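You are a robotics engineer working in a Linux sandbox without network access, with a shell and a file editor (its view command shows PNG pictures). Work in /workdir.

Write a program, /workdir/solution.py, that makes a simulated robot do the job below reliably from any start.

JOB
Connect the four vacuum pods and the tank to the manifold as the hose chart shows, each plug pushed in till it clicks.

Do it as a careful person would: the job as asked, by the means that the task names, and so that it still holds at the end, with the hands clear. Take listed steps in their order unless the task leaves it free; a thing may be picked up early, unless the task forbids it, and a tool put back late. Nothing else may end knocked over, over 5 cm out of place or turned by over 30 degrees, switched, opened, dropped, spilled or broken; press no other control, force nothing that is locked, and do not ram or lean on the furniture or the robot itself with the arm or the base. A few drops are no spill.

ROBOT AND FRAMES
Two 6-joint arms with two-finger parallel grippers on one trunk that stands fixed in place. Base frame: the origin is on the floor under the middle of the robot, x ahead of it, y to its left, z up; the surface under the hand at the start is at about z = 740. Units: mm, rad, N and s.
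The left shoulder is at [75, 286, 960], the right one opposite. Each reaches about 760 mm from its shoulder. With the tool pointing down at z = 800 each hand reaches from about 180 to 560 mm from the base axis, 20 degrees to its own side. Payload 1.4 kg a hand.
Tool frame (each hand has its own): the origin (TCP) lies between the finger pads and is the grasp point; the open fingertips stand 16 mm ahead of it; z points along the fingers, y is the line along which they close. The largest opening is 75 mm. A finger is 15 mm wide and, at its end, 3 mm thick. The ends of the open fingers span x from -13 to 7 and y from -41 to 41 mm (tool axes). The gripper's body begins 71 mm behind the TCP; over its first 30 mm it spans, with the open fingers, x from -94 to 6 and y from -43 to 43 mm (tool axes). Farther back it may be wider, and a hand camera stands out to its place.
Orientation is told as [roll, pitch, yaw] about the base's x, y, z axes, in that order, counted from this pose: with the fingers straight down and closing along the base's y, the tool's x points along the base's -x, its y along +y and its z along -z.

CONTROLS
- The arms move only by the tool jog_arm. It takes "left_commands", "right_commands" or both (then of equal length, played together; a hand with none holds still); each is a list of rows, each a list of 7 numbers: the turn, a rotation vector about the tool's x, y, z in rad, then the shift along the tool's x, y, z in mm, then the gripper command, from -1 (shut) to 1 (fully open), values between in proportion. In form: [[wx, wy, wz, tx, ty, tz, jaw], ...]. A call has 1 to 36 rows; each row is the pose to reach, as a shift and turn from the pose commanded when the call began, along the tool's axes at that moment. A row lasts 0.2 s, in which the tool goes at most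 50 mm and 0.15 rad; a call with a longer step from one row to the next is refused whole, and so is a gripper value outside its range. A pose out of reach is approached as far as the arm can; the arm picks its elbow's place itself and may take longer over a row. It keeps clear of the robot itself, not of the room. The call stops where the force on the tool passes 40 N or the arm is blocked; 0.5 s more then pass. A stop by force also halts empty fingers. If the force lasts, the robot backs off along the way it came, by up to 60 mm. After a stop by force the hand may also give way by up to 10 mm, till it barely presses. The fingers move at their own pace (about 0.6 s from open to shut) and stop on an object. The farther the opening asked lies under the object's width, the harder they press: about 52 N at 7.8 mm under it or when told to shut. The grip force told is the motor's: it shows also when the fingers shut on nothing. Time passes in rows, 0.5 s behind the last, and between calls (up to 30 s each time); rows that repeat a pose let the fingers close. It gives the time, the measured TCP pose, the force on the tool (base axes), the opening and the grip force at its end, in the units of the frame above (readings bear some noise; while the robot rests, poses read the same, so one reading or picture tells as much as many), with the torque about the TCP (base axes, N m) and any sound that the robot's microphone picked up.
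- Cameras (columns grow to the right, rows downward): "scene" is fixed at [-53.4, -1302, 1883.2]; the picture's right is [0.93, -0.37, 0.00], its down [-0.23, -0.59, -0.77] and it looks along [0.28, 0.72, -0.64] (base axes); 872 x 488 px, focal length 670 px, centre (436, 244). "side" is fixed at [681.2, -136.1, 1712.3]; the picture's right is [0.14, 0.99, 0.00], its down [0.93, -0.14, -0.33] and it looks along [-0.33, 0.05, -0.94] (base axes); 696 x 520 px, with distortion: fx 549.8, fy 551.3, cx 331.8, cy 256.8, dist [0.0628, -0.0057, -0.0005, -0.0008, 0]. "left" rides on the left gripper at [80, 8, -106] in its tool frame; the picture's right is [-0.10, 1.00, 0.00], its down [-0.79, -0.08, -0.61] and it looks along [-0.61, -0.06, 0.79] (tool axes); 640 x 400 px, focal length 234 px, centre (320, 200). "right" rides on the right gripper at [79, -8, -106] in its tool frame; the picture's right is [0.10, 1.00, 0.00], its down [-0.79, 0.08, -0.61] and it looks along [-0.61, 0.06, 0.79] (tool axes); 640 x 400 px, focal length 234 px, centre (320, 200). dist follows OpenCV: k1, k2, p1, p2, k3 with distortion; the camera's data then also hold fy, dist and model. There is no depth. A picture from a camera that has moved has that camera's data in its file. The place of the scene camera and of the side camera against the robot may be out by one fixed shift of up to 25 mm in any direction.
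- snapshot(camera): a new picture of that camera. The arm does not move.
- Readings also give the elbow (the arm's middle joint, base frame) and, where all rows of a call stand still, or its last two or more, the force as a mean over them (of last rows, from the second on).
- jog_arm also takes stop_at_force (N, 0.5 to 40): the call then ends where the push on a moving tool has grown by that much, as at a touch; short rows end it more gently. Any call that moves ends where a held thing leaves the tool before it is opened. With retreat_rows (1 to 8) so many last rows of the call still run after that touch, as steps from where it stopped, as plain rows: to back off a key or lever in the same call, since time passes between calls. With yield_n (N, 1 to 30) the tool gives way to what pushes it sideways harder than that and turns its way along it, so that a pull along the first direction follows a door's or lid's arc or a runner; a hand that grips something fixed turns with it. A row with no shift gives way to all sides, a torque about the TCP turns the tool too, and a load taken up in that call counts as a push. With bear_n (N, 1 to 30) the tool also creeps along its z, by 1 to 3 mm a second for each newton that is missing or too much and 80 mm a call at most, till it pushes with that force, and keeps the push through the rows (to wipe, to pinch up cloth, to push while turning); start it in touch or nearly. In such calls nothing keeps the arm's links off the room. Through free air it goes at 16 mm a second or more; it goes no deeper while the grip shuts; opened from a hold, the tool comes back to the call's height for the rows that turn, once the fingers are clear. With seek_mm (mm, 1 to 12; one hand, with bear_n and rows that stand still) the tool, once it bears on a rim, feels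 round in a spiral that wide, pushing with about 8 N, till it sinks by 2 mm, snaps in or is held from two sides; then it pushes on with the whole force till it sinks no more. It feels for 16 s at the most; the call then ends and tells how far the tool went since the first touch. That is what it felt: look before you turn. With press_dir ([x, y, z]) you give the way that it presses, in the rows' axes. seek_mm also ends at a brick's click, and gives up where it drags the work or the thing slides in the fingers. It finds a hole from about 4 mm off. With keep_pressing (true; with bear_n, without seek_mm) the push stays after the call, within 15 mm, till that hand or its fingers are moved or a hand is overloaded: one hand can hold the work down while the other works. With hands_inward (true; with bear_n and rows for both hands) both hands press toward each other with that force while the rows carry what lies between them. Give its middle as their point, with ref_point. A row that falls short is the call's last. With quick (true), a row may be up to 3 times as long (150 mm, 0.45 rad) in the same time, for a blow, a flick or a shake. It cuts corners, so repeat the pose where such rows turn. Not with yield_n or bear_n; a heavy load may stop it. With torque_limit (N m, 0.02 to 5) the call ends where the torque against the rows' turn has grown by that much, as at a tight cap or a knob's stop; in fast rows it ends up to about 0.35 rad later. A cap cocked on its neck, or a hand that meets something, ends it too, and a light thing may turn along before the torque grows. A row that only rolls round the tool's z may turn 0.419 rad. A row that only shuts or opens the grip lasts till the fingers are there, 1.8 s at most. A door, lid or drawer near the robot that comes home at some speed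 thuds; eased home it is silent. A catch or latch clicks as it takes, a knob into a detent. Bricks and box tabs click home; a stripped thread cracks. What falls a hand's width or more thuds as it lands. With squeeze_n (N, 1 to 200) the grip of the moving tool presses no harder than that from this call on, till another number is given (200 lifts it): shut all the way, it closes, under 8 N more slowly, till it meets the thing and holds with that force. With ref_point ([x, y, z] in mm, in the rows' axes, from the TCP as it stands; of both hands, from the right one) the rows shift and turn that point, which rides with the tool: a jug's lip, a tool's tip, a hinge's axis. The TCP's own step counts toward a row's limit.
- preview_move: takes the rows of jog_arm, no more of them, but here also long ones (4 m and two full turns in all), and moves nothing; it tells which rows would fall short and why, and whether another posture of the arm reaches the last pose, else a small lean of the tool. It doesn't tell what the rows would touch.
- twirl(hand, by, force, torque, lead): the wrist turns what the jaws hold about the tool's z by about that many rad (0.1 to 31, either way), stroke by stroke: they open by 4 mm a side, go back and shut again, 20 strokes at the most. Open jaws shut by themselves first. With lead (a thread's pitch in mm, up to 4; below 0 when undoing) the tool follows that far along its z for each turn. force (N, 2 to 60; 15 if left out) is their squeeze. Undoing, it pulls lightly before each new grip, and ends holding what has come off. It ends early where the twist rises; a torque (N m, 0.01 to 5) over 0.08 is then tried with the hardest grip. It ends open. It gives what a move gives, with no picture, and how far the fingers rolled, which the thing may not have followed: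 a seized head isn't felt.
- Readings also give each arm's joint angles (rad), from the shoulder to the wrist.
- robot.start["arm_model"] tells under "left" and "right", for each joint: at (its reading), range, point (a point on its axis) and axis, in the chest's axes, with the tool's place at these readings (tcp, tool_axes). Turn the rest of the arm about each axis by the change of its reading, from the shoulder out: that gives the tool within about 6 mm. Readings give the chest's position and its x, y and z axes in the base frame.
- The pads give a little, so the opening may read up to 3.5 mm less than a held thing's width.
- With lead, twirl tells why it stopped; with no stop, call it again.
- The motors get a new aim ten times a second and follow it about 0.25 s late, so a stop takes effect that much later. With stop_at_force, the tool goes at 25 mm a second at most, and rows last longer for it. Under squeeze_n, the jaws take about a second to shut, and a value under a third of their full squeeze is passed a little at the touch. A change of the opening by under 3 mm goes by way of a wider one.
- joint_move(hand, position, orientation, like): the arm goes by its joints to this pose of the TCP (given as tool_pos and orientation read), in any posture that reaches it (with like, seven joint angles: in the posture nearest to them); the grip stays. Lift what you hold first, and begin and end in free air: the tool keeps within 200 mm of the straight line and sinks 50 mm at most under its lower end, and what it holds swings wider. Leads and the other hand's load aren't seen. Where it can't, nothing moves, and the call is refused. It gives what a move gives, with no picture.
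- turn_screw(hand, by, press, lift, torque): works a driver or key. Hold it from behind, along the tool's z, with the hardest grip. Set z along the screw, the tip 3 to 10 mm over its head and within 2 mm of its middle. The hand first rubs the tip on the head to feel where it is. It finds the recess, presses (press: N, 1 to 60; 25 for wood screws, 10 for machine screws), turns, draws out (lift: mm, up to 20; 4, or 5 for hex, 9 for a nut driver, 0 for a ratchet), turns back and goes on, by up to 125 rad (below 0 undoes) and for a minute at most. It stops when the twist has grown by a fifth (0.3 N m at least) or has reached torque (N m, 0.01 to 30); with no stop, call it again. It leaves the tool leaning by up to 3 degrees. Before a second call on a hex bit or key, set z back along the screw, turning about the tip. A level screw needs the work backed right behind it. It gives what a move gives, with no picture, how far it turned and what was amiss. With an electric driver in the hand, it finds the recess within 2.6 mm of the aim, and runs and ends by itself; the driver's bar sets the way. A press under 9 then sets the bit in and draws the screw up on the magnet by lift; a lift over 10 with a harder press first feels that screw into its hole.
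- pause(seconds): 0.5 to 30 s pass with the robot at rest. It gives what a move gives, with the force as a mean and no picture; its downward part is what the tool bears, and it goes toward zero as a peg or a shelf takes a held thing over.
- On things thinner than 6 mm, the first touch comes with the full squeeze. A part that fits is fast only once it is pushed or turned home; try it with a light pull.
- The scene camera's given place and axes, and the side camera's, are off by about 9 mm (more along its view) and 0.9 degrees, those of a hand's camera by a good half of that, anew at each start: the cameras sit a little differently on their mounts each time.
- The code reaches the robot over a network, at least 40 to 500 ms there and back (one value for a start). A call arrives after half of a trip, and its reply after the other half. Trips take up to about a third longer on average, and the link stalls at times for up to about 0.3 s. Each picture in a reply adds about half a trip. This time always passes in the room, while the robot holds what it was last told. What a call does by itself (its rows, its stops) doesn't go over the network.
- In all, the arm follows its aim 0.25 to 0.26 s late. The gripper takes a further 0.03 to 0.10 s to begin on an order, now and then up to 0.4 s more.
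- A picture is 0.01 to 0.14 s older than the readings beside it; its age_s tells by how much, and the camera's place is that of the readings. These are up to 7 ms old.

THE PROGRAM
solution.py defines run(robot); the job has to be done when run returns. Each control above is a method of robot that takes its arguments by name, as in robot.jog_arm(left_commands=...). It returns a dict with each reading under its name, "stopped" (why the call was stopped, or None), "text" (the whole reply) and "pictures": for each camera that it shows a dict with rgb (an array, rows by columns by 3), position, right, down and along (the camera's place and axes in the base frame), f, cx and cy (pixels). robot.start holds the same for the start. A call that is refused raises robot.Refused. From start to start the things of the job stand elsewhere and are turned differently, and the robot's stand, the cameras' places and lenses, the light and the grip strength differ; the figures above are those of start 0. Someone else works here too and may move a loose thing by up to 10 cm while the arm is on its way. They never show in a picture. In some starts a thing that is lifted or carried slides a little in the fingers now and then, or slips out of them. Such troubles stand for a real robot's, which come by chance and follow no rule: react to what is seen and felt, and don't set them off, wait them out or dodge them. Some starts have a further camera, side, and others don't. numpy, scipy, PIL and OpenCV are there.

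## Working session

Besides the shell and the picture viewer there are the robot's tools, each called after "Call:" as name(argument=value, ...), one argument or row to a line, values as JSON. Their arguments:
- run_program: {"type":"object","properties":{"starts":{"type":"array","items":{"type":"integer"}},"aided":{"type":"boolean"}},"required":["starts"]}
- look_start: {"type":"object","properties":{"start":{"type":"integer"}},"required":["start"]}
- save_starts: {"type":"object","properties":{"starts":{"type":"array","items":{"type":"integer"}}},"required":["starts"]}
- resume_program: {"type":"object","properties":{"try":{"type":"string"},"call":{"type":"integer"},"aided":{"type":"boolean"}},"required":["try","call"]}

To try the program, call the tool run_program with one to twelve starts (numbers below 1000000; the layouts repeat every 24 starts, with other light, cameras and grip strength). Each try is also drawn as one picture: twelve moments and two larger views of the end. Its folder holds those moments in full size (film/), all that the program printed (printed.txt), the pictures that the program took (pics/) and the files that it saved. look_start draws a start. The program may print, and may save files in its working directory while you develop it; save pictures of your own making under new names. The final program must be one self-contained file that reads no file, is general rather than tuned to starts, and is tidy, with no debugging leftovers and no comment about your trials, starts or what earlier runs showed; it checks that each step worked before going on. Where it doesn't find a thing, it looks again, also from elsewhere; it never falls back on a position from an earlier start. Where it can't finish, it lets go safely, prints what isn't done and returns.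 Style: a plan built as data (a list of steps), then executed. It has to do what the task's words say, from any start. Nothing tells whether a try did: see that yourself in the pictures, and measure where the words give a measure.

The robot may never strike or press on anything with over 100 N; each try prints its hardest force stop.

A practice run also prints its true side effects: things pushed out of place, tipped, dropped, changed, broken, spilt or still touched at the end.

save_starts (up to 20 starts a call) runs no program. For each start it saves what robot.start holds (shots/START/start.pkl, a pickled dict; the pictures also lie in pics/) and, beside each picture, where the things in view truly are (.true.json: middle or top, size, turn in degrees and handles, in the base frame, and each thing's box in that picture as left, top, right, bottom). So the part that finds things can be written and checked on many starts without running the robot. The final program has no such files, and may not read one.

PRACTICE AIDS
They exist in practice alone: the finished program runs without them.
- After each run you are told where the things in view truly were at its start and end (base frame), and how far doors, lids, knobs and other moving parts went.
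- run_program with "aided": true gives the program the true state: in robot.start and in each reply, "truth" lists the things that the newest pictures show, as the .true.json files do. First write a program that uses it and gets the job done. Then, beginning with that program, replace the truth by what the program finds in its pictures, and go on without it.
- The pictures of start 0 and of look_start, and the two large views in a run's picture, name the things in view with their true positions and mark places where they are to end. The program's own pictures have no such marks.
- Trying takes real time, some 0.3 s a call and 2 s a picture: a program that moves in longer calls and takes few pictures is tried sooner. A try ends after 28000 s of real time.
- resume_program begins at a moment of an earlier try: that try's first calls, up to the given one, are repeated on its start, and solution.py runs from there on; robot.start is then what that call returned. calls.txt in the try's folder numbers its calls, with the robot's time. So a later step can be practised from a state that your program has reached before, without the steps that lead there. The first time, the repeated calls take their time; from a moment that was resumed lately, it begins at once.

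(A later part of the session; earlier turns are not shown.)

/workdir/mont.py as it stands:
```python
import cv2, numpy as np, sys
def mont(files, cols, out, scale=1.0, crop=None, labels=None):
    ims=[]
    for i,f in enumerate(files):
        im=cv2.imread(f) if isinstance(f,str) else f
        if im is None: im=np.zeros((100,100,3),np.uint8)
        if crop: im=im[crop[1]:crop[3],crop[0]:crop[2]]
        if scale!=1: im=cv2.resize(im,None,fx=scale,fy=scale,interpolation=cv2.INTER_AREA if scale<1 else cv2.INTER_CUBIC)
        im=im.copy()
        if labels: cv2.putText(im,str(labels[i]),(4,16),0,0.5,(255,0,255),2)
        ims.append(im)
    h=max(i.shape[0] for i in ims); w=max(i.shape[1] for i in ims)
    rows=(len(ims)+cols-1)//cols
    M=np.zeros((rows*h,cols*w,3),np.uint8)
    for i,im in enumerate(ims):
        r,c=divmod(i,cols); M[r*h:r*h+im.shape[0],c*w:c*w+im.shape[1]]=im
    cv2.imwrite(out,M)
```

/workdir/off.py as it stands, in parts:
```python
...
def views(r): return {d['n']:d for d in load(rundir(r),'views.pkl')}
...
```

```bash
cd /workdir && cat src/f_chart.py src/g_body.py src/h_grasp.py
```

```text
# ---------------------------------------------------------------- the hose chart


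def read_chart(view):
    """Counts the readings of the chart: the colours of the ten lines, in the order of PORTS.

    A cut just under the drawn fixtures crosses every line once, so all cuts are tried.
    """
    readings = Counter()
    height, width = view.value.shape
    for slope in np.arange(-24, 25, 1.5):
        rgb = cv2.warpAffine(view.rgb, cv2.getRotationMatrix2D((width / 2, height / 4), slope, 1), (width, height * 2 // 3))
        rgb = cv2.blur(rgb, (1, 2))
        paper = cv2.morphologyEx(rgb, cv2.MORPH_CLOSE, np.ones((1, 9)))
        tint = rgb / np.maximum(paper, 0.05)
        ink = 1 - tint.min(2)
        lines = (ink == cv2.dilate(ink, np.ones((1, 5)))) & (ink > 0.13) & (paper.min(2) > 0.5)
        for row in np.nonzero(lines.sum(1) >= len(PORTS))[0]:
            columns = np.nonzero(lines[row])[0][::-1]
            tints = sum(tint[row, np.clip(columns + k, 0, width - 1)] for k in (-1, 0, 1)) / 3
            hue, saturation, value = cv2.cvtColor(tints[None], cv2.COLOR_RGB2HSV)[0].T
            nearest = np.abs((hue[:, None] - [*HUES.values()] + 180) % 360 - 180).argmin(1)
            colours = np.where(saturation * value < 0.5 * (1 - value), COLOURS.index("black"), nearest)
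            for first in range(len(columns) - len(PORTS) + 1):
                found, gaps = colours[first:first + len(PORTS)], -np.diff(columns[first:first + len(PORTS)])
                inner, outer = found[2:7], np.r_[found[:2], found[7:]]
                if len(set(inner)) == len(set(outer)) == len(COLOURS) and gaps[2:6].max() < np.r_[gaps[:2], gaps[6:]].min():
                    readings[tuple(COLOURS[k] for k in found)] += 1
    return readings
# ---------------------------------------------------------------- moving and looking

# A pose is [x, y, z, yaw, tilt, roll] of the TCP, where it truly is according to the map.


def pose_at(place, yaw=0.0, tilt=0.0, roll=0.0):
    return np.r_[place, yaw, tilt, roll]


def shifted(pose, by):
    return pose + np.r_[by, 0, 0, 0]


class Body:
    """Both arms, steered by the map's corrections to their readings."""

    def __init__(self, robot):
        self.robot, self.map = robot, Map()
        self.arms = [Arm(robot.start, side) for side in SIDES]
        self.heard = ""

    def take(self, reply):
        self.heard += str(reply.get("heard") or "")
        for arm in self.arms:
            arm.read(reply)

    def pose(self, arm):
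        place, axes = arm.chain.pose(arm.q + self.map.offsets(arm.side))
        return pose_at(place, *tool_angles(axes))

    def play(self, aims, holds=0):
        """Sends each arm through its aims; False if the robot stopped on the way."""
        aims = {arm: arm.in_steps(own) for arm, own in aims.items()}
        count = max(map(len, aims.values())) + holds
        for first in range(0, count, 36):
            reply = self.robot.jog_arm(**{
                f"{arm.side}_commands": arm.rows([own[min(k, len(own) - 1)] for k in range(first, min(first + 36, count))])
                for arm, own in aims.items()})
            self.take(reply)
            if reply["stopped"] or "out of reach" in reply["text"]:
                log("STOPPED", reply["stopped"] or [(k, v) for k, v in reply.items() if "out of reach" in k], [self.pose(arm) for arm in aims])  #D
                for arm in aims:
                    if reply["stopped"] or f"{arm.side} hand out of reach" in reply["text"]:
                        arm.aim, arm.slack = arm.q, np.zeros(6)
                return False
        return True

    def course(self, arm, waypoints, pace):
        """Joint readings along straight lines through the poses, slowing down at the end."""
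        offsets = self.map.offsets(arm.side)
        poses = np.array([self.pose(arm), *waypoints])
        legs = np.diff(poses, axis=0)
        marks = np.r_[0, np.cumsum(np.maximum(np.linalg.norm(legs[:, :3], axis=1) / pace,
                                              np.linalg.norm(legs[:, 3:], axis=1) / 0.12) + 1e-6)]
        times = marks[-1] - np.r_[np.arange(0.4, marks[-1] - 0.2)[::-1], 0]
        postures = [arm.q + offsets]
        for time in times:
            pose = np.array([np.interp(time, marks, column) for column in poses.T])
            postures.append(arm.chain.angles(pose[:3], tool_axes(*pose[3:]), postures[-1])[0])
        return [q - offsets for q in postures[1:]]

    def travel(self, routes, pace=40.0, holds=2):
        """Takes each arm through its poses; True if all have got to the last one."""
        for arm in routes:
            if np.abs(arm.aim - arm.q).max() > 0.04: log("resync", arm.side, 1000 * (arm.aim - arm.q))  #D
            arm.aim = arm.q + np.clip(arm.aim - arm.q, -SAG, SAG)
        moved = self.play({arm: arm.lead(self.course(arm, route, pace)) for arm, route in routes.items()}, holds)
        if max(np.linalg.norm(self.miss(arm, route[-1])) for arm, route in routes.items()) > 12: log("MISS", [(arm.side, route[-1], self.miss(arm, route[-1])) for arm, route in routes.items()])  #D
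        return moved and all(np.linalg.norm(self.miss(arm, route[-1])) < 25 for arm, route in routes.items())

    def go(self, arm, *waypoints, pace=25.0, holds=1):
        return self.travel({arm: waypoints}, pace, holds)

    def miss(self, arm, pose):
        return (self.pose(arm) - pose)[:3]

    def grip(self, arm, opening):
        arm.opening = opening
        self.play({arm: [arm.aim]})
        return arm.gap

    def snapshot(self, arm):
        return View(self.robot.snapshot(camera=arm.side)["pictures"][arm.side], arm)

    def look(self, arm, ports=()):
        view = self.snapshot(arm)
        view.ports = self.map.see(view, list(ports))
        keep_view(view, self)  #D
        return view
# ---------------------------------------------------------------- ways to take a plug

AHEAD = 10.0  # a held plug's middle lies this far before the TCP
LEAN = np.radians(35)
TANK_LEAN = np.radians(42)  # keeps the fingers' roots off the tank
FIXTURES = [(PORTS[name], half_width, height) for name, half_width, height in (
    ("POD 1", 36, 60), ("POD 2", 36, 60), ("C", 114, 60), ("POD 3", 36, 60), ("POD 4", 36, 60), ("TANK", 38, 145))]
CHEST = (160, 470, 850)  # the hand is kept out of this corner of the robot
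CAMERA_BOX = np.array([(x, y, z) for x in (-30, 0, 30) for y in (-22, 22) for z in (0, -21, -42)], float)
HOVER = 80 * UP


def holding(place, axes, tilt):
    """The pose of a hand that holds a plug lying so, with the fingertips just clear of the bench."""
    above = FINGERTIP[0] * np.sin(tilt) + FINGERTIP[2] * np.cos(tilt) - PLUG[2] + 1
    return pose_at(place + axes @ [-AHEAD, 0, above], *tool_angles(axes @ tool_axes(0, tilt)))


def hand_points(arm, pose, opening):
    levels = (FINGER + [0, opening / 2, 0]).reshape(-1, 4, 3)
    finger = np.vstack([np.linspace(a, b, 5).reshape(-1, 3) for a, b in zip(levels, levels[1:])])
    points = np.vstack([finger, finger * [1, -1, 1], PALM, arm.camera_place + CAMERA_BOX @ arm.camera_axes.T])
    return pose[:3] + points @ tool_axes(*pose[3:]).T


def clearance(row, points):
    """How far the points keep from the robot, the fixtures, the plugs in them and what stands behind."""
    local = (points - row.port("C")) @ euler(0, 0, row.yaw) + (PORT_HEIGHT - TABLE) * UP
    boxes = [((40, y, height / 2), (40, half_width, height / 2)) for y, half_width, height in FIXTURES]
    boxes += [((-25, PORTS[name], PORT_HEIGHT - TABLE), (25, 8, 8)) for name in row.filled]
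    boxes += [((330, 0, 140), (200, 900, 140))]
    middles, halves = np.array(boxes).transpose(1, 0, 2)
    return min((np.abs(local[:, None] - middles) - halves).max(2).min(), (np.abs(points) - CHEST).max(1).min())


class Grasp(namedtuple("Grasp", "arm tilt skew roll backward")):
    """How an arm takes a plug. Where skew or roll differ from zero, the fingers turn the plug."""

    @property
    def opening(self):
        return 28 + 20 * abs(self.skew)

    @property
    def cost(self):
        return 5 * abs(self.skew) + 8 * abs(self.roll)

    def pose(self, plug):
        pose = holding(plug.place, euler(self.roll, 0, plug.yaw + self.skew + np.pi * self.backward), self.tilt)
        return shifted(pose, 8 * abs(self.roll) * UP)

    def suits(self, row, plug, margin):
        pose = self.pose(plug)
        return (clearance(row, hand_points(self.arm, pose, self.opening)) > margin
                and self.arm.chain.reaches(pose) and self.arm.chain.reaches(shifted(pose, HOVER)))


def lean_for(port):
    return TANK_LEAN if port == "TANK" else LEAN


def plugging_grasps(arms, row, port):
    """The grasps with which a plug can go into the port, the plainest and nearest first."""
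    place, axes = row.port(port), euler(0, 0, row.yaw)
    poses = [holding(place + axes @ offset, axes, lean_for(port)) for offset in ([-80, 0, 40], [-65, 0, 0], [5, 0, 0])]
    able = [arm for arm in arms if all(arm.chain.reaches(pose) for pose in poses)]
    grasps = [Grasp(arm, lean_for(port), skew, roll, False)
              for arm in able for skew in (0, 0.2, -0.2, 0.42, -0.42) for roll in (0, 0.3, -0.3)]
    return sorted(grasps, key=lambda grasp: (grasp.cost, -SIDES[grasp.arm.side] * place[1]))


def moving_grasps(arms, near):
    """The grasps with which a plug or a piece of hose can be laid elsewhere."""
    return [Grasp(arm, tilt, 0, roll, backward) for roll in (0, 0.3, -0.3) for tilt in (0.15, 0.5) for backward in (False, True)
            for arm in sorted(arms, key=lambda arm: -SIDES[arm.side] * near[1])]


def find_grasp(row, grasps, plug, margin=4.0):
    return next((grasp for grasp in grasps if grasp.suits(row, plug, margin)), None)
```

```bash
cd /workdir && cat src/i_bench.py src/j_job.py; cat dbg.py build.py
```

```text
# ---------------------------------------------------------------- what lies on the bench

Step = namedtuple("Step", "colour port other_port")
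# What to do next for a step: take the thing in one of the grasps, and plug it in or lay it at `spot`.
Move = namedtuple("Move", "cost step thing grasps spot")

BEND_RADIUS = 180.0  # of a hose that runs from one port to another


def outward(step):
    """Whether the step's port is the left (1) or the right (-1) one of its hose."""
    return np.sign(PORTS[step.port] - PORTS[step.other_port])


def seated_plug(row, colour, port):
    return Plug(colour, row.port(port) - (PLUG[0] + 1.5) * row.inward, euler(0, 0, row.yaw), 1)


def loose_plugs(row, view, colour, near=None):
    """The plugs of a colour that the view shows lying on the bench."""
    seats = np.reshape([seated_plug(row, colour, port).place for port in row.filled], (-1, 3))

    def wanted(place):
        in_port = (np.linalg.norm(np.cross(seats - view.place, unit(place - view.place)), axis=1) < 14).any()
        return place[0] > 150 and row.depth(place) < 60 and not in_port and (near is None or np.linalg.norm(place - near) < 60)

    return spot_plugs(view, colour, wanted)


class Bench:
    """The loose plugs that some views show, and the moves that they allow."""

    def __init__(self, row, grasps, arms):
        self.row, self.grasps, self.arms = row, grasps, arms
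        self.views, self.plugs = [], {colour: [] for colour in COLOURS}

    def add(self, view, colours):
        self.views.append(view)
        for colour in colours:
            found = sorted(self.plugs[colour] + loose_plugs(self.row, view, colour), key=lambda plug: -plug.fit)
            self.plugs[colour] = [plug for k, plug in enumerate(found)
                                  if all(np.linalg.norm(plug.place - other.place) > 50 for other in found[:k])]

    def ends(self, step):
        """The plug that belongs in the step's port and the hose's other plug; None for one not seen."""
        plugs = self.plugs[step.colour][:2]
        if step.other_port in self.row.filled:
            return (plugs + [None])[0], seated_plug(self.row, step.colour, step.other_port)
        if len(plugs) == 1:
            return (plugs[0], None) if outward(step) * np.sin(plugs[0].yaw) > 0 else (None, plugs[0])
        return sorted(plugs, key=lambda plug: -outward(step) * plug.place[1]) or (None, None)

    def slack_cost(self, step, place):
        """A plug brought near to a loose other end pushes the hose about, perhaps off the bench."""
        other = self.ends(step)[1]
        if step.other_port in self.row.filled:
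            return 0.0
        return max(0, 440 - np.linalg.norm(other.place - place)) / 30 if other else 3.0

    def plugging(self, step):
        """The move that takes the step's plug straight to its port, if there is one."""
        plug = self.ends(step)[0]
        grasp = plug and find_grasp(self.row, self.grasps[step.port], plug)
        if not grasp:
            return None
        cost = grasp.cost + 40 * clutter(self.views, plug) + self.slack_cost(step, self.row.port(step.port))
        return Move(cost, step, plug, [other for other in self.grasps[step.port] if other.arm is grasp.arm], None)

    def holds(self, step):
        """The plug and pieces of its hose, each with its distance from the plug along the hose."""
        plug, other = self.ends(step)
        if plug:
            path = follow_hose(self.views, plug, 200)
            ways, yaws = 28 + 8.0 * np.arange(len(path)), path[:, 3] + np.pi
        elif other:
            path = follow_hose(self.views, other, HOSE_LENGTH)
            path = path[:np.cumsum(path[:, 4] - 0.3).argmax() + 1]
            ways, yaws = HOSE_LENGTH + 12 - 8.0 * np.arange(len(path)), path[:, 3]
        else:
            return []
        pieces = [(ways[k], Piece(step.colour, path[k, :3], euler(0, 0, yaws[k]), 1)) for k in range(2, len(path) - 2, 2)
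                  if path[k - 2:k + 3, 4].mean() > 0.45 and ways[k] < 380]
        return ([(0, plug)] if plug else []) + pieces

    def spots(self, step):
        """Clear places from which the step's plug can be taken to its port, the best first."""
        side, (_, other) = outward(step), self.ends(step)
        anchored, port = step.other_port in self.row.filled, self.row.port(step.port)
        spots = []
        for back, aside, yaw in product((85, 115, 150, 190), range(-120, 151, 30), (0.5, 0.9)):
            place = np.r_[(port + euler(0, 0, self.row.yaw) @ [-back, side * aside, 0])[:2], LYING]
            if anchored and np.linalg.norm(place - other.place) > 400:
                continue
            sprung = [Plug(step.colour, place, euler(0, 0, side * (yaw + spring)), 1) for spring in (0, 0.55)]
            cost = 25 * clutter(self.views, sprung[1]) + abs(aside) / 100 + abs(back - 130) / 100 + self.slack_cost(step, place) / 2
            spots.append((cost, sprung))
        plain = [grasp for grasp in self.grasps[step.port] if grasp.cost < 1.5]
        usable = (sprung[0] for _, sprung in sorted(spots, key=lambda spot: spot[0])
                  if all(find_grasp(self.row, plain, plug, margin=15) for plug in sprung))
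        return list(islice(usable, 4))

    def moving(self, step):
        """The move that lays the step's plug at a better place, if there is one."""
        holds = sorted(((way / 60 + 40 * clutter(self.views, thing), way, thing) for way, thing in self.holds(step)),
                       key=lambda hold: hold[0])
        spots = self.spots(step) if holds else []
        for (cost, way, thing), spot in product(holds, spots):
            bend = outward(step) * way / BEND_RADIUS
            chord = 2 * BEND_RADIUS * np.sin(abs(bend) / 2) * heading(spot.yaw + bend / 2)
            laid = spot._replace(place=spot.place - chord + 3 * UP, axes=euler(0, 0, spot.yaw + bend))
            for grasp in moving_grasps(self.arms, thing.place):
                if grasp.suits(self.row, thing, 6) and grasp._replace(roll=0).suits(self.row, laid, 6):
                    grasps = [grasp._replace(roll=roll) for roll in (0, 0.3, -0.3)]
                    return Move(4 + cost + self.slack_cost(step, spot.place), step, thing, grasps, laid)
        return None
# ---------------------------------------------------------------- the job

# Places to look from, as x, y outward, z and tilt in degrees; both hands go there mirrored.
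SURVEY = [(310, 380, 920, 0), (320, 380, 900, 35), (320, 170, 900, 35), (300, 270, 930, 20), (340, 200, 880, 30)]
VANTAGES = [(300, 200, 1000, 0), (370, 370, 960, 0), (270, 360, 980, -10), (390, 150, 950, 0)]
PARKED = (270, 400, 1020, 0)
CARRYING = TABLE + 100
NUDGES = [(0, 0), (0, -3), (0, 3)]  # sideways and up
# Strokes of a push: force inward and sideways, twist and pitch about the pin in degrees.
PUSHES = [[(6, 0, 0, 0), (12, 0, 0, 0), *wiggle, (8, 0, 0, 0), (0, 0, 0, 0)] for wiggle in (
    [(17, 0, twist, 0) for twist in (4, 7, 0, -7, -7, 0, 7, 7, 0)],
    [(18, side, twist, -1.5) for side, twist in ((0, 3), (3, 5), (3, 0), (0, -5), (-3, -5), (-3, 0), (0, 5), (0, 0))])]
MOST_MOVES = 32


class Unfinished(Exception):
    """The job can't be taken any further."""


def mirrored(arm, x, y, z, tilt):
    return pose_at([x, y * SIDES[arm.side], z], tilt=np.radians(tilt))


def holds_plug(arm):
    return 11.5 < arm.gap < 16.5


class Job:
    def __init__(self, robot):
        self.body = Body(robot)
        self.map, self.arms = self.body.map, self.body.arms
        self.start = robot.start
        self.grasps = {}
        self.tries = Counter()  # moves made for each step
        self.awkward = set()  # steps whose plug could not be taken where it lies

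    def spread(self, *where):
        """Takes both hands, wide open, to mirrored places."""
        for arm in self.arms:
            arm.opening = WIDE_OPEN
        self.body.travel({arm: [mirrored(arm, *where)] for arm in self.arms})

    # ------------------------------------------------------------ making the plan

    def survey(self):
        """Finds each camera's place against its fingers and the row of ports."""
        views = {arm: [View(self.start["pictures"][arm.side], arm)] for arm in self.arms}
        unsure, waiting, sightings = set(self.arms), [], Counter()
        for count, where in enumerate(SURVEY, 1):
            self.spread(*where)
            for arm in self.arms:
                views[arm].append(self.body.snapshot(arm))
                waiting.insert(0, views[arm][-1])
            if count < 3:
                continue
            unsure = {arm for arm in unsure if not self.map.see_fingertips(views[arm])}
            while waiting and not unsure:
                view = waiting.pop(0)
                sightings[view.arm] += len(self.map.see(view, self.map.open_ports))
                keep_view(view, self.body)  #D
            log("survey", self.map.state[36:], list(sightings.values()))  #D
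            if all(sightings[arm] >= 8 for arm in self.arms):
                return
        raise Unfinished("the ports were not found")

    def read_chart(self):
        """The colour of hose for each port."""
        readings = Counter()
        x, y, _ = self.map.port("C")
        for back, aside, z, tilt in ((110, 150, 1010, 57), (60, 130, 990, 62), (130, 220, 1030, 55), (40, 170, 1000, 60)):
            places = {arm: [max(x - back, 350), SIDES[arm.side] * max(aside + SIDES[arm.side] * y, 110), z] for arm in self.arms}
            self.body.travel({arm: [pose_at(place, tilt=np.radians(tilt))] for arm, place in places.items()})
            for arm in self.arms:
                readings += read_chart(self.body.look(arm))
            log("chart", [(''.join(c[0] if c != 'black' else 'k' for c in r), n) for r, n in readings.most_common(3)])  #D
            for reading, count in readings.most_common(1):
                if count >= 5 and count >= 0.7 * sum(readings.values()):
                    return dict(zip(PORTS, reading))
        raise Unfinished("the hose chart could not be read")

    def make_plan(self):
        self.survey()
        self.grasps = {port: plugging_grasps(self.arms, self.map, port) for port in PORTS}
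        colours = self.read_chart()
        return [Step(colours[port], port, other) for port in PORTS for other in PORTS
                if other != port and colours[other] == colours[port]]

    # ------------------------------------------------------------ choosing what comes next

    def choose(self, steps):
        """Looks over the bench for the move that promises best; a hose begun is finished first."""
        def handicap(step):
            return 2 * self.tries[step] - 8 * (step.other_port in self.map.filled)

        bench, moves = Bench(self.map, self.grasps, self.arms), []
        for count, where in enumerate(VANTAGES, 1):
            self.spread(*where)
            for arm in self.arms:
                bench.add(self.body.look(arm), {step.colour for step in steps})
            log("seen", "; ".join(f"{c} " + " ".join("(%.0f %.0f %.0f %.2f)" % (*p.place[:2], np.degrees(p.yaw), p.fit) for p in ps) for c, ps in bench.plugs.items() if ps))  #D
            foremost = [step for step in steps if handicap(step) == min(map(handicap, steps))]
            if count < 3 and not any(all(bench.ends(step)) for step in foremost):
                continue
            moves = [move for move in map(bench.plugging, set(steps) - self.awkward) if move]
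            for step in sorted(steps, key=handicap):
                if all(move.cost + handicap(move.step) > 4 + handicap(step) for move in moves):
                    moves += filter(None, [bench.moving(step)])
            log("moves", [(m.step.port, round(m.cost + handicap(m.step), 1), "lay" if m.spot else "") for m in moves])  #D
            if moves:
                return min(moves, key=lambda move: move.cost + handicap(move.step))
            self.awkward.clear()
        raise Unfinished("no plug that is left could be found and reached")

    # ------------------------------------------------------------ taking and carrying

    def hover(self, arm, pose):
        """Brings the hand down to a pose from above, while the other one gets out of the way."""
        route = [shifted(pose, 40 * UP), pose]
        routes = {other: route if other is arm else [mirrored(other, *PARKED)] for other in self.arms}
        return self.body.travel(routes) or self.body.go(arm, pose, holds=2)

    def pick(self, thing, grasps):
        """Shuts the hand on a plug or a piece of hose; gives the grasp and the thing as last seen."""
        body, arm = self.body, grasps[0].arm
        arm.opening = 50
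        if not self.hover(arm, shifted(find_grasp(self.map, grasps, thing).pose(thing), HOVER)):
            return None, None
        high, expected, is_plug = body.look(arm), thing.place, not isinstance(thing, Piece)
        if is_plug:
            thing = min(loose_plugs(self.map, high, thing.colour, expected), default=None,
                        key=lambda plug: np.linalg.norm(plug.place - expected))
        else:
            thing = find_hose(high, thing)
        grasp = thing and find_grasp(self.map, grasps, thing, margin=0)
        log("high", show(thing), grasp and grasp[1:])  #D
        if not grasp:
            return None, None
        arm.opening = grasp.opening
        if not body.go(arm, shifted(grasp.pose(thing), 60 * UP), shifted(grasp.pose(thing), 28 * UP), holds=2):
            return None, None
        low = body.look(arm)
        thing = fit_plug([high, low], thing, [10, 10, 4, 0.2, 0.01, 0.2]) if is_plug else find_hose(low, thing)
        log("low", show(thing), thing and clutter([low], thing), thing and true(thing))  #D
        if not thing or thing.fit < 0.4:
            return None, None
        pose = grasp.pose(thing)
        if not (body.go(arm, shifted(pose, 9 * UP)) and body.go(arm, pose)):
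            return None, None
        log("down", body.miss(arm, pose))  #D
        body.grip(arm, 0)
        log("gap", arm.gap)  #D
        return (grasp, thing) if (holds_plug(arm) if is_plug else 2 < arm.gap < 9) else (None, None)

    def carry(self, arm, *goal):
        """Lifts what the hand holds, and takes it to the goal clear of the robot and the fixtures."""
        lifted = self.body.pose(arm)
        lifted[2] = max(CARRYING, lifted[2] + 20)
        clear = shifted(lifted, -max(self.map.depth(lifted[:3]) + 80, 0) * self.map.inward)
        clear[0] = max(clear[0], 320)
        return self.body.go(arm, lifted, clear, *goal, pace=30, holds=2)

    def let_go(self, arm):
        """Opens the hand and lifts it away."""
        if arm.opening < 28:
            self.body.grip(arm, 28)
        pose = self.body.pose(arm)
        back = 20 * self.map.inward * (self.map.depth(pose[:3]) > -80)
        self.body.go(arm, shifted(pose, 30 * UP), shifted(pose, max(CARRYING + 40 - pose[2], 40) * UP - back), holds=0)

    def put_down(self, arm):
        pose = self.body.pose(arm)
        clear = shifted(pose, -max(self.map.depth(pose[:3]) + 85, 0) * self.map.inward)
        self.body.go(arm, clear, shifted(clear, (TABLE + 26 - clear[2]) * UP))

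    def lay(self, grasp, spot):
        pose = grasp._replace(roll=0).pose(spot)
        if not self.carry(grasp.arm, shifted(pose, 60 * UP), pose):
            self.put_down(grasp.arm)

    # ------------------------------------------------------------ plugging in

    def in_hand(self, arm, plug):
        """The plug's pose in the tool's frame, now that the fingers have turned and centred it."""
        pose = self.body.pose(arm)
        axes = tool_axes(*pose[3:])
        along = unit((plug.axes[:, 0] @ axes) * [1, 0, 1])
        return plug._replace(place=((plug.place - pose[:3]) @ axes) * [1, 0, 1], axes=np.c_[along, [0, 1, 0], np.cross(along, [0, 1, 0])])

    def facing(self, held, port, gap, aside=0.0, above=0.0):
        """The pose that brings the pin's tip so far before the port, the nose a little raised."""
        tilt = np.arctan2(held.axes[2, 0], -held.axes[0, 0]) + 0.015
        tilt = np.clip(tilt, lean_for(port) + (0.035 if port == "TANK" else -0.1), lean_for(port) + 0.12)
        tip = self.map.port(port) + euler(0, 0, self.map.yaw) @ [-gap, aside, above]
        return pose_at(tip - tool_axes(self.map.yaw, tilt) @ held.tip, self.map.yaw, tilt)

    def push(self, arm, held, strokes):
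        """Presses the plug in from where its pin touches, and lets up again; True if it clicked.

        The joints are soft, so a straight push is had by aiming each beyond its place by what it yields.
        """
        body, row = self.body, euler(0, 0, self.map.yaw)
        _, axes, jacobian = arm.chain.solve(arm.q + self.map.offsets(arm.side))
        aims = []
        for force, sideways, twist, pitch in strokes:
            rock = row @ np.radians([twist, pitch, 0])
            aims.append(arm.aim + np.linalg.solve(jacobian, np.r_[3 * self.map.inward - np.cross(rock, axes @ held.tip), rock])
                        + GIVE * (row @ [force, sideways, 0] @ jacobian[:3]) / 1000)
        body.heard = ""
        body.play({arm: aims})
        return body.heard.rfind("snap") > body.heard.rfind("pop")

    def insert(self, arm, held, port):
        """Carries the held plug to the port, lines it up and pushes it in; True once it has clicked."""
        body = self.body
        beside = 36 * np.sign(body.pose(arm)[1] - self.map.port(port)[1])
        if not self.carry(arm, self.facing(held, port, 56, beside, 35)) or not holds_plug(arm):
            return False
        view = body.look(arm, self.map.open_ports)
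        log("aside", view.ports, self.map.port(port), show(held), "->", show(fit_held(view, held)))  #D
        through_slit = 0.5 * (view.place - view.tool_place) @ view.tool_axes[:, 1]
        for aside, above in NUDGES:
            sighting = self.facing(held, port, 42, through_slit, -7 if port == "TANK" else -2)
            if not (body.go(arm, shifted(sighting, -10 * self.map.inward)) and body.go(arm, sighting, holds=2) and holds_plug(arm)):
                return False
            view = body.look(arm, self.map.open_ports)
            seen = fit_held(view, held)
            log("slit", port in view.ports, len(view.ports), self.map.port(port), show(seen), body.miss(arm, self.facing(seen, port, 0)), true(body.pose(arm)))  #D
            if seen.fit < 0.05:
                return False
            for gap in (24, 14, 6, -3):
                pose = self.facing(seen, port, gap, aside, above)
                body.go(arm, pose)
                log("near", gap, body.miss(arm, pose), true(pose))  #D
            for strokes in PUSHES:
                clicked = self.push(arm, seen, strokes)
                log("push", body.miss(arm, self.facing(seen, port, 0)), body.heard, true(body.pose(arm)))  #D
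                if clicked:
                    return True
            body.go(arm, shifted(pose, -25 * self.map.inward))
        return False

    # ------------------------------------------------------------ working through the plan

    def make(self, move):
        step, arm = move.step, move.grasps[0].arm
        log("MOVE", step.colour, step.port, arm.side, type(move.thing).__name__, show(move.thing), "TO " + show(move.spot) if move.spot else "")  #D
        self.tries[step] += 1
        self.awkward.discard(step)
        grasp, thing = self.pick(move.thing, move.grasps)
        if grasp and move.spot:
            self.lay(grasp, move.spot)
        elif grasp and self.insert(arm, self.in_hand(arm, thing), step.port):
            self.map.filled.add(step.port)
        elif grasp:
            self.put_down(arm)
        elif not move.spot and self.tries[step] > 1:
            self.awkward.add(step)
        self.let_go(arm)
        log("RESULT", step.port, bool(grasp), step.port in self.map.filled)  #D

    def execute(self, plan):
        for _ in range(MOST_MOVES):
            pending = [step for step in plan if step.port not in self.map.filled]
            if not pending:
                return
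            if self.body.robot.t > 300: break  #D
            self.make(self.choose(pending))
        raise Unfinished("too many attempts failed")


def run(robot):
    robot = begin(robot)  #D
    job = Job(robot)
    try:
        job.execute(job.make_plan())
    except Unfinished as reason:
        print(f"Not done: {reason}; still open: {', '.join(job.map.open_ports)}")
    job.spread(*PARKED)
    [job.body.look(arm) for arm in job.arms]  #D
    log("END", job.map.open_ports, sum(job.tries.values()))  #D
"""dev only hooks, imported by the debug build"""
import pickle,sys,os,time,numpy as np,cv2
from rec import Rec
np.set_printoptions(suppress=True,linewidth=220,precision=1,floatmode='fixed',legacy='1.25')
G={}
def begin(robot):
    r=Rec(robot);G['r']=r;G['v']=open('views.pkl','wb')
    if 'arm_model' not in r.start:
        st=pickle.load(open('/workdir/shots/0/start.pkl','rb'));s=dict(r.pause(seconds=.5));s['arm_model']=st['arm_model'];s['pictures']={}
        for k in('left','right'): s['pictures'][k]=r.snapshot(camera=k)['pictures'][k]
        r.start=s
    return r
def log(*a):
    r=G.get('r')
    if r: print('%d %.0f'%(r.n,r.t),*[('%.2f'%x if isinstance(x,float) else x) for x in a])
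def show(p):
    if p is None: return 'None'
    return '%s %s yaw %.1f pitch %.1f fit %.2f'%(p.colour,p.place,np.degrees(p.yaw),np.degrees(np.arcsin(p.axes[2,0])),p.fit)
def true(p):
    r=G.get('r');place=p.place if hasattr(p,'place') else p[:3]
    T=[t for t in (r.truth or []) if 'plug' in t['name'] and (not hasattr(p,'colour') or p.colour in t['name'])]
    if not T: return ''
    t=min(T,key=lambda t:np.linalg.norm(np.array(t['centre'])-place));c=np.array(t['centre'])
    if not hasattr(p,'colour') and 'row' in G:
        d=c-[*G['row'],772];d[1]-=min((320,215,90,45,0,-45,-90,-195,-295,-395),key=lambda y:abs(y-d[1]));d[0]+=22
        return 'REL %d %d %d t%s'%(*d,t['tilt'])
    return 'TRUE %d %d %d t%s'%(*c,t['tilt'])
def keep_view(v,body):
    r=G['r'];a=v.arm;x,y=body.map.state[36:38]
    G['row']=(min((420,470,520),key=lambda k:abs(k-x)),min((-75,-25,25,75),key=lambda k:abs(k-y+x*body.map.yaw)))
    pickle.dump(dict(n=r.n,side=a.side,q=v.q,gap=v.gap,place=v.place,axes=v.axes,tool_place=v.tool_place,tool_axes=v.tool_axes,white=a.white,state=body.map.state.copy(),cov=body.map.cov.copy(),
      camera_place=a.camera_place,camera_axes=a.camera_axes,ports=v.ports,f=v.focus,c=v.centre+.5,truth=r.truth,filled=set(body.map.filled),rgb=cv2.imencode('.png',np.clip(v.rgb*a.white+.5,0,255).astype(np.uint8))[1]),G['v']);G['v'].flush()
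"""build.py [final]: joins src/*.py into solution.py"""
import glob,sys,re
final='final' in sys.argv
parts=[open(f).read().strip('\n') for f in sorted(glob.glob('/workdir/src/*.py'))]
text='\n\n\n'.join(parts)+'\n'
if final: text=''.join(l for l in text.splitlines(True) if not l.rstrip().endswith('#D'))
else: text=text.replace('\nSIDES =',"\nimport sys; sys.path.insert(0,'/workdir')\nfrom dbg import begin,log,show,true,keep_view\nSIDES =",1)
compile(text,'solution.py','exec');open('/workdir/solution.py','w').write(text);print(len(text.splitlines()),'lines')
```

```bash
cd /workdir && cat off.py sm.py z.py t8.py; ls runs | tail -20; python sm.py 022
```

```text
"""offline helpers"""
import glob,sys,time,json,types
from rec import load,unpack
from mont import mont
from dbg import show
log=lambda *a:None
keep_view=log;true=lambda p:''
exec(''.join(open(f).read()+'\n' for f in sorted(glob.glob('/workdir/src/*.py'))))
np.set_printoptions(suppress=True,linewidth=200,precision=2)
def bgr(v,g=200): return np.clip(v.rgb[...,::-1]*g,0,255).astype(np.uint8).copy()
def mkview(d):
    a=types.SimpleNamespace(side=d['side'],q=d['q'],gap=d['gap'],white=d['white'],camera_place=d['camera_place'],camera_axes=d['camera_axes'])
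    v=View(dict(rgb=cv2.imdecode(d['rgb'],1),f=d['f'],cx=d['c'][0],cy=d['c'][1]),a)
    for k in('place','axes','tool_place','tool_axes','ports','n','truth','state','cov'): setattr(v,k,d[k])
    v.mask_gripper();v.map=Map();v.map.state=d['state'].copy();v.map.cov=d['cov'].copy();v.map.row_found=True;v.map.filled=d.get('filled',set());return v
def rundir(r): return glob.glob(f'/workdir/runs/*{r}')[0] if not r.startswith('/') else r
def views(r): return {d['n']:d for d in load(rundir(r),'views.pkl')}
def zoom(v,centre,size,k,pts=(),mask=False,g=200):
    c=np.round(centre).astype(int);x0,y0=c[0]-size[0]//2,c[1]-size[1]//2
    M=np.array([[k,0,-k*x0+(k-1)/2],[0,k,-k*y0+(k-1)/2]],float);im=cv2.warpAffine(bgr(v,g),M,(int(size[0]*k),int(size[1]*k)),flags=cv2.INTER_CUBIC)
    if mask:
        m=cv2.warpAffine(v.blind,M,im.shape[1::-1],flags=cv2.INTER_NEAREST).astype(np.uint8);im[cv2.morphologyEx(m,cv2.MORPH_GRADIENT,np.ones((2,2)))>0]=(255,255,0)
    for P,col in pts:
        for p in np.reshape(P,(-1,2)):
            if np.isfinite(p).all(): cv2.circle(im,tuple((M@np.r_[p,1]).round().astype(int)),1,col,-1)
    return im
"""sm.py run... : one line per move"""
import sys,re,glob
for r in sys.argv[1:]:
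  for d in sorted(glob.glob(f'/workdir/runs/{r}*'),key=lambda d:int(d.split('start')[1])):
    print('==',d.split('/')[-1]);o=''
    for l in open(d+'/log.txt'):
        w=l.split()
        if len(w)<3: print(l.strip());continue
        k=w[2]
        if k=='MOVE': o=f"{w[0]}@{w[1]} "+l.split('MOVE ')[1].split('[')[0].replace('right','R').replace('left','L').replace('Plug ','').rsplit(' ',2)[0]+(' LAY' if ' TO ' in l else '')
        elif k=='high' and 'None' in l: o+=' high:None'
        elif k=='low':
            m=re.search(r'pitch (\S+) fit (\S+)',l);o+=' low(p%s f%s)'%(m[1],m[2]) if m else ' low:None'
        elif k=='gap': o+=' g'+w[3][:4]
        elif k=='slit': o+=' |%s%s'%(w[0],'' if w[3]=='True' else '!')
        elif k=='near' and w[3]=='-3': o+=' '+(l.split('REL ')[1].strip() if 'REL' in l else '')
        elif k=='push': o+=' SNAP' if 'snap' in l else ' x'+(l.split('REL ')[1].strip().replace(' ',',') if 'REL' in l else '')
        elif k=='STOPPED': o+=' STOP'+('b' if 'blocked' in l else 'F' if 'force' in l else 'r')
        elif k=='MISS': o+=' MISS'
        elif k=='HEARD' and w[3]!='snap': o+=' '+w[3].upper()
        elif k=='RESULT': print(o,'=>',w[-1]);o=''
        elif k in('END','done:'): print(o,l.strip())
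"""z.py size k run:n ... zoomed views about the tool"""
from off import *
import re
size=eval(sys.argv[1]);k=float(sys.argv[2]);ims=[];lab=[];C={}
for a in sys.argv[3:]:
    r,ns=a.split(':');r=r.replace('/','_start');V=C.setdefault(r,views(r))
    for n in ns.split(','):
        v=mkview(V[int(n)]);c=v.project(v.tool_place+v.tool_axes@[0,0,10]);pts=[]
        if v.gap<20:
            pts=[(v.project(v.map.ports(PORTS)),(255,0,255))]
        else: c=c+[0,-size[1]//4]
        ims.append(zoom(v,c,size,k,pts));lab.append(f'{r[-2:]}:{n} {v.arm.side[0]}')
mont(ims,max(1,int(1560//(size[0]*k))),'v/a.png',labels=lab)
from off import *
import off
TRUE={'3':(420,25),'0':(520,-75),'6':(520,-25)}
def edges_of(v,p):
    place,axes=v.tool_place+v.tool_axes@p.place,v.tool_axes@p.axes
    over=unit(np.cross(unit((place-v.place)@axes)*[1,0,1],[0,1,0]));arc=np.linspace(0,np.pi,14);rim=np.c_[0*arc,np.cos(arc),np.sin(arc)]
    nose=np.outer(np.linspace(-4,4,7),[0,1,0])+(PLUG-ROUNDING)*[1,0,1]+ROUNDING*over
    return v.project(place+np.vstack([FERRULE*rim-[PLUG[0],0,0],nose])@axes.T)
if __name__=='__main__':
  ims=[];lab=[]
  for r,ns in (('015_start3',(42,50,70,277,285)),('015_start0',(39,68,143,152)),('015_start6',(60,115,158))):
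    V=views(r)
    for n in ns:
        v=mkview(V[n]);c=v.project(v.tool_place)
        T=min([t for t in v.truth if 'plug' in t['name']],key=lambda t:np.linalg.norm(t['centre']-v.tool_place))
        A=tool_axes(0,LEAN).T
        rel=np.array(T['centre'])-[*TRUE[r[-1]],771];tp=v.map.port('C')+euler(0,0,v.map.yaw)@rel-[.8,0,0]
        loc=(tp-v.tool_place)@v.tool_axes@A
        o=[]
        for d in(0,3,-3):
            h=Plug('red',A@[loc[0]+d,0,-9.5],A,1);t=time.time();p=fit_held(v,h);w=v.tool_axes@p.axes
            o.append('%s %.1f'%((p.place@A-loc).round(1),90+np.degrees(np.arcsin(-w[2,0]))))
            if d==0: p0=p
        print(r[-1],n,T['name'][:4],T['tilt'],loc.round(1),o,'%.2f'%p0.fit,'%.2fs'%(time.time()-t))
        ims.append(zoom(v,c+[0,-8],(64,72),6,[(edges_of(v,p0),(0,255,0))],mask=True));lab.append(f'{r[-1]}:{n} {v.arm.side} {v.gap}')
  mont(ims,4,'v/a.png',labels=lab)
019_start4
019_start5
019_start6
020_start0
020_start2
020_start3
020_start4
020_start5
020_start7
021_start0
021_start2
021_start3
021_start5
021_start8
022_start0
022_start1
022_start2
022_start3
022_start4
022_start5
== 022_start0
15@22 green POD 4 R low(p-0.9 f0.73) g13.9 |27 -1 0 7 t97 x-1,1,5,t96 x-1,1,4,t96 |37 => False
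43@64 red A R low(p0.2 f0.78) g14.3 |55 -1 0 4 t94 x-1,-2,2,t93 SNAP => True
66@104 red POD 3 R low(p-1.0 f0.80) g14.0 |78 -1 0 3 t95 x4,0,0,t89 SNAP => True
89@139 yellow B R low(p-0.5 f0.81) g14.2 |101 -1 0 -3 t85 x-1,0,-2,t84 x-1,-1,-3,t83 |111 -1 0 -6 t88 x-1,-1,-7,t87 x-1,-1,-8,t87 |121 -1 -2 9 t97 x-1,-1,9,t96 x-1,-1,6,t96 => False
134@212 green POD 4 R low(p-1.5 f0.74) g13.9 |146 0 1 0 t95 SNAP => True
159@250 green C R high:None => False
168@264 green C R high:None => False
177@279 green C L LAY high:None => False
189@297 green C R Piece LAY low(p0.0 f0.68) g4.20 => False
 202 317 END ['POD 1', 'POD 2', 'B', 'C', 'D', 'IN', 'TANK'] 9
== 022_start1
15@22 green POD 4 R low(p-1.7 f0.59) g14.1 |27! -2 -1 9 t98 x0,-1,7,t97 x0,0,4,t96 |37 -3 1 -1 t89 SNAP => True
47@77 green C R low(p-1.2 f0.70) g13.9 |59 -1 1 7 t96 x-1,2,4,t95 x-1,1,3,t95 |69 -1 1 -5 t85 x-1,0,-5,t83 x-1,1,-5,t83 |79 -2 0 2 t86 SNAP => True
89@149 black TANK R high:None => False
95@162 black TANK R low(p1.9 f0.61) g14.3 |107 -1 1 -1 t90 SNAP => True
117@199 black IN R low(p3.5 f0.68) g14.0 |129 0 0 -2 t91 x-1,-1,-6,t89 x-1,-1,-6,t89 MISS |139 -1 0 -7 t91 x-1,0,-8,t90 x-1,0,-9,t89 MISS |149 0 0 0 t91 SNAP => True
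159@273 blue POD 2 L low(p1.2 f0.77) g14.2 |171 -1 0 4 t98 x-1,0,3,t97 x0,1,0,t97 |181 -1 0 3 t98 x-1,2,1,t97 x3,1,-3,t97 |191 -1 0 0 t90 SNAP => True
 201 344 END ['POD 1', 'A', 'B', 'D', 'POD 3'] 6
== 022_start2
15@25 blue POD 2 L low(p-1.1 f0.81) g14.3 |27 -1 0 5 t97 x-1,0,4,t96 x0,-1,1,t95 |37 0 0 0 t96 x5,1,-2,t96 x7,1,-2,t96 |47 0 0 3 t89 x7,1,0,t90 SNAP => True
58@105 blue D L low(p-0.5 f0.79) g14.2 |70 2 0 0 t90 SNAP => True
80@144 red POD 3 L low(p-1.1 f0.54) g13.6 |92 -2 3 1 t89 x5,0,-1,t91 STOPF x4,0,0,t91 |102 -1 0 -2 t89 x5,0,0,t90 STOPF x5,0,0,t91 |112 -1 1 3 t89 x-3,7,-5,t88 x-1,3,-6,t88 => False
125@226 green POD 4 R low(p-0.8 f0.75) g13.8 |137 1 0 0 t90 SNAP => True
147@265 green C L low(p0.2 f0.71) g13.7 |159! 1 0 0 t89 SNAP => True
 169 304 END ['POD 1', 'A', 'B', 'IN', 'POD 3', 'TANK'] 5
== 022_start3
15@25 red A R low(p1.4 f0.83) g14.3 |27 0 0 0 t91 SNAP => True
37@66 red POD 3 R low(p-1.3 f0.82) g14.1 |49 -1 -1 4 t95 x0,0,2,t94 x5,0,0,t91 |59 -1 -1 3 t92 x4,0,0,t90 SNAP => True
70@126 green POD 4 R low(p-1.0 f0.71) g13.9 |82 -1 0 7 t96 x-1,0,3,t94 x0,0,1,t94 |92 -1 -1 3 t95 x-1,0,0,t92 x4,0,0,t89 |102 -1 1 8 t90 x-1,0,6,t89 x-1,-1,4,t88 => False
115@210 blue D R low(p-2.6 f0.70) g14.0 |127 -1 0 8 t95 x-1,0,4,t93 x-1,0,5,t93 |137 -1 0 4 t94 x0,1,1,t93 SNAP => True
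148@272 blue POD 2 L low(p-1.6 f0.79) g14.3 |160 -1 0 8 t95 x-1,0,7,t95 x-1,1,4,t94 |170 -1 1 6 t96 x-1,1,4,t95 x0,1,1,t94 |180 -1 -1 11 t95 x-1,0,9,t94 x-1,1,8,t93 => False
 193 355 END ['POD 1', 'POD 2', 'B', 'C', 'IN', 'POD 4', 'TANK'] 5
== 022_start4
15@23 red A R low(p-0.8 f0.78) g13.9 |27 -5 -1 -1 t86 SNAP => True
37@60 red POD 3 R low(p-2.7 f0.77) g13.8 |49 -1 0 5 t93 x-1,-1,3,t92 x0,0,2,t91 |59 -1 0 4 t93 x0,-1,2,t92 x2,0,0,t91 |69 -1 0 10 t91 x-1,0,7,t90 x-1,-1,6,t90 => False
82@137 red POD 3 R low(p-3.3 f0.73) g13.9 |94 -1 0 9 t91 x-1,-1,5,t90 x-1,-2,4,t89 |104 -1 1 5 t91 x-1,0,2,t90 x2,0,1,t87 |114 -1 0 9 t88 x-1,0,7,t87 x-1,1,7,t87 => False
127@214 red POD 3 R low(p-2.6 f0.76) g14.0 |139 -1 1 6 t91 x0,0,2,t90 x6,0,1,t86 |149 -2 0 2 t83 x6,0,3,t83 SNAP => True
160@269 blue POD 2 R low(p0.1 f0.79) g14.0 |172! -3 1 0 t91 SNAP => True
 MISS 182 308 END ['POD 1', 'B', 'C', 'D', 'IN', 'POD 4', 'TANK'] 5
== 022_start5
15@20 blue POD 2 L low(p-0.7 f0.80) g14.1 |27 -1 1 -7 t90 x-1,1,-10,t88 STOPb x-1,2,-10,t89 |37 0 0 -3 t97 SNAP => True
47@67 blue D R low(p-1.9 f0.80) g13.9 |59 -1 2 5 t96 x-1,1,3,t95 SNAP => True
70@102 red POD 3 R low(p-0.5 f0.83) g13.8 |82 -1 0 4 t96 x0,0,2,t95 SNAP => True
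93@138 red A L low(p-1.0 f0.78) g14.1 |105 -2 0 -1 t90 SNAP => True
115@170 black TANK R low(p0.3 f0.62) g14.0 |127! 0 0 -2 t95 SNAP => True
140@205 green POD 4 R low(p-0.4 f0.72) g14.3 |152 -1 -1 4 t95 x-1,0,-1,t94 x4,0,-1,t92 |162 -1 -1 2 t93 x6,0,-1,t93 SNAP => True
173@265 green C L LAY low(p-2.2 f0.81) g13.6 MISS => False
186@288 black IN R low(p-2.7 f0.67) g13.8 |198! -1 -1 3 t93 SNAP => True
 208 320 END ['POD 1', 'B', 'C'] 8
```

```bash
cd /workdir && grep -h -E " (aside|slit) " runs/022_start0/log.txt runs/022_start3/log.txt | cut -c1-260 | head -50; python - <<'E'
from off import *
V=views('022_start0');print(V[27]['truth'][:3] if 27 in V else list(V))
E
```

```text
24 38 aside ['D', 'IN', 'C', 'POD 3', 'POD 4', 'TANK'] [ 515.3 -363.8  771.0] green [-1.1 -0.0 13.5] yaw 180.0 pitch 36.2 fit 0.73 -> green [2.4 0.1 9.7] yaw 180.0 pitch 34.3 fit 0.17
27 41 slit True 6 [ 515.2 -363.9  771.0] green [ 3.2  0.4 16.1] yaw 180.0 pitch 51.5 fit 0.08 [-41.6  -4.6  -8.8] REL -43 -4 -1 t93
37 57 slit True 6 [ 515.2 -363.9  771.0] green [-0.4  0.5 13.3] yaw 180.0 pitch 33.0 fit 0.04 [-41.7  -4.3  -1.3] REL -43 -4 -1 t93
52 82 aside ['B', 'C', 'D', 'A', 'IN', 'POD 2', 'POD 1'] [509.8  20.5 771.0] red [-1.6 -0.0 14.7] yaw 180.0 pitch 34.8 fit 0.78 -> red [-2.0  0.0 13.4] yaw 180.0 pitch 37.0 fit 0.19
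55 85 slit True 7 [509.8  20.5 771.0] red [ 2.5  0.1 13.1] yaw 180.0 pitch 51.3 fit 0.12 [-45.4  -4.4  -4.8] REL -45 -4 1 t89
75 119 aside ['TANK', 'POD 4', 'POD 3', 'IN', 'D', 'C', 'B'] [ 513.4 -264.6  771.0] red [-2.9  0.0 14.0] yaw -180.0 pitch 36.5 fit 0.80 -> red [ 2.6  0.1 14.1] yaw 180.0 pitch 52.5 fit 0.22
78 122 slit True 7 [ 513.4 -264.6  771.0] red [ 2.3  0.1 14.5] yaw 180.0 pitch 52.4 fit 0.19 [-43.5  -4.9  -8.2] REL -41 -5 -1 t92
98 156 aside ['IN', 'D', 'B', 'POD 2', 'POD 1'] [510.3 -24.7 771.0] yellow [-2.7 -0.0 14.2] yaw -180.0 pitch 35.4 fit 0.81 -> yellow [-6.2  0.4 15.3] yaw 180.0 pitch 24.6 fit 0.17
101 160 slit True 6 [510.2 -24.8 771.0] yellow [-3.7  0.4 13.0] yaw 180.0 pitch 27.7 fit 0.10 [-43.4  -3.9  -0.7] REL -43 -4 -2 t92
111 176 slit True 6 [510.2 -24.8 771.0] yellow [-2.6  0.2 13.6] yaw 180.0 pitch 32.4 fit 0.08 [-42.0  -3.7   0.0] REL -42 -4 0 t93
121 192 slit True 6 [510.2 -24.8 771.0] yellow [ 0.3  0.4 17.6] yaw 180.0 pitch 50.8 fit 0.10 [-40.7  -3.5  -8.3] REL -42 -3 -1 t92
143 228 aside ['C', 'D', 'IN', 'POD 4', 'TANK'] [ 514.2 -364.8  771.0] green [-2.4  0.0 14.4] yaw 180.0 pitch 36.5 fit 0.74 -> green [-2.0  0.5 14.0] yaw 180.0 pitch 33.9 fit 0.17
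146 231 slit True 5 [ 514.2 -364.8  771.0] green [7.1 0.0 8.8] yaw 180.0 pitch 52.0 fit 0.10 [-51.3  -4.0  -7.8] REL -44 -3 -2 t93
24 44 aside ['POD 2', 'A', 'B', 'C', 'D', 'IN', 'POD 1'] [422.2 116.7 771.0] red [-3.1 -0.0 14.1] yaw -180.0 pitch 33.9 fit 0.83 -> red [-2.4  0.0 14.6] yaw 180.0 pitch 34.2 fit 0.19
27 48 slit True 7 [422.2 116.7 771.0] red [-2.4 -0.1 14.4] yaw 180.0 pitch 34.1 fit 0.14 [-40.9  -4.2  -1.6] REL -41 -4 -2 t91
46 83 aside ['POD 4', 'TANK', 'POD 3', 'IN', 'D', 'C', 'B'] [ 423.7 -168.1  771.0] red [-2.6  0.0 14.2] yaw 180.0 pitch 36.5 fit 0.82 -> red [-2.0  0.2 14.2] yaw 180.0 pitch 34.6 fit 0.22
49 87 slit True 7 [ 423.5 -168.2  771.0] red [ 2.8  0.1 15.0] yaw 180.0 pitch 52.2 fit 0.17 [-42.6  -4.6  -8.0] REL -40 -5 -1 t93
59 106 slit True 7 [ 423.4 -168.3  771.0] red [ 1.2  0.2 16.5] yaw 180.0 pitch 52.9 fit 0.23 [-42.9  -4.6 -10.7] REL -43 -5 -4 t88
79 145 aside ['TANK', 'POD 4', 'IN', 'D'] [ 424.2 -268.1  771.0] green [-1.4  0.0 13.7] yaw -180.0 pitch 36.4 fit 0.71 -> green [-0.1  0.2 11.7] yaw 180.0 pitch 34.8 fit 0.19
82 149 slit True 5 [ 424.2 -268.0  771.0] green [ 1.4  0.5 16.8] yaw 180.0 pitch 52.0 fit 0.15 [-41.4  -4.0  -9.3] REL -41 -4 -2 t92
92 168 slit True 5 [ 424.2 -268.1  771.0] green [ 1.6  0.2 16.6] yaw 180.0 pitch 51.8 fit 0.15 [-42.3  -3.8 -10.8] REL -42 -3 -3 t92
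102 186 slit True 5 [ 424.3 -268.1  771.0] green [ 1.0  0.2 16.6] yaw 180.0 pitch 52.6 fit 0.25 [-41.6  -3.0  -9.7] REL -42 -3 -3 t86
124 229 aside ['POD 2', 'B', 'C', 'D', 'POD 4'] [423.0 -18.1 771.0] blue [-0.9  0.0 13.5] yaw -180.0 pitch 38.0 fit 0.70 -> blue [ 0.0  0.7 13.8] yaw 180.0 pitch 36.0 fit 0.22
127 233 slit True 6 [422.9 -18.2 771.0] blue [ 2.2  0.8 17.4] yaw 180.0 pitch 51.9 fit 0.13 [-39.0  -4.7  -9.5] REL -43 -5 -2 t92
137 252 slit True 6 [422.9 -18.2 771.0] blue [ 3.3  0.5 16.0] yaw 180.0 pitch 52.1 fit 0.14 [-43.4  -5.0 -10.8] REL -45 -5 -3 t92
157 290 aside ['C', 'B', 'POD 2', 'POD 1'] [424.3 240.4 771.0] blue [-2.3 -0.0 14.5] yaw 180.0 pitch 36.5 fit 0.79 -> blue [-0.5  0.0 12.5] yaw 180.0 pitch 35.9 fit 0.15
160 294 slit True 4 [424.2 240.5 771.0] blue [ 1.7 -0.2 19.7] yaw 180.0 pitch 43.1 fit 0.11 [-39.6   4.0  -8.7] REL -44 5 -1 t91
170 313 slit True 4 [424.2 240.5 771.0] blue [ 1.3 -0.2 20.3] yaw 180.0 pitch 43.0 fit 0.11 [-41.2   1.6  -9.5] REL -46 2 -2 t91
180 331 slit True 4 [424.2 240.5 771.0] blue [ 1.7 -0.4 19.7] yaw 180.0 pitch 43.0 fit 0.10 [-41.9   2.2  -9.1] REL -46 3 -2 t91
[{'name': 'red hose', 'centre': [384.0, -190.0, 745.0], 'corners': [[339.0, 44.0, 750.0], [396.0, -430.0, 747.0], [396.0, -430.0, 747.0], [339.0, 44.0, 750.0]], 'top_z': 751.0}, {'name': 'red hose plug', 'centre': [330.0, 63.0, 748.0], 'size': [15.0, 15.0, 46.0], 'yaw': -66.0, 'tilt': 86, 'foot_top_z': [739.0, 757.0]}, {'name': 'red hose plug', 'centre': [397.0, -451.0, 747.0], 'size': [15.0, 15.0, 46.0], 'yaw': 119.0, 'tilt': 90, 'foot_top_z': [740.0, 755.0]}]
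```

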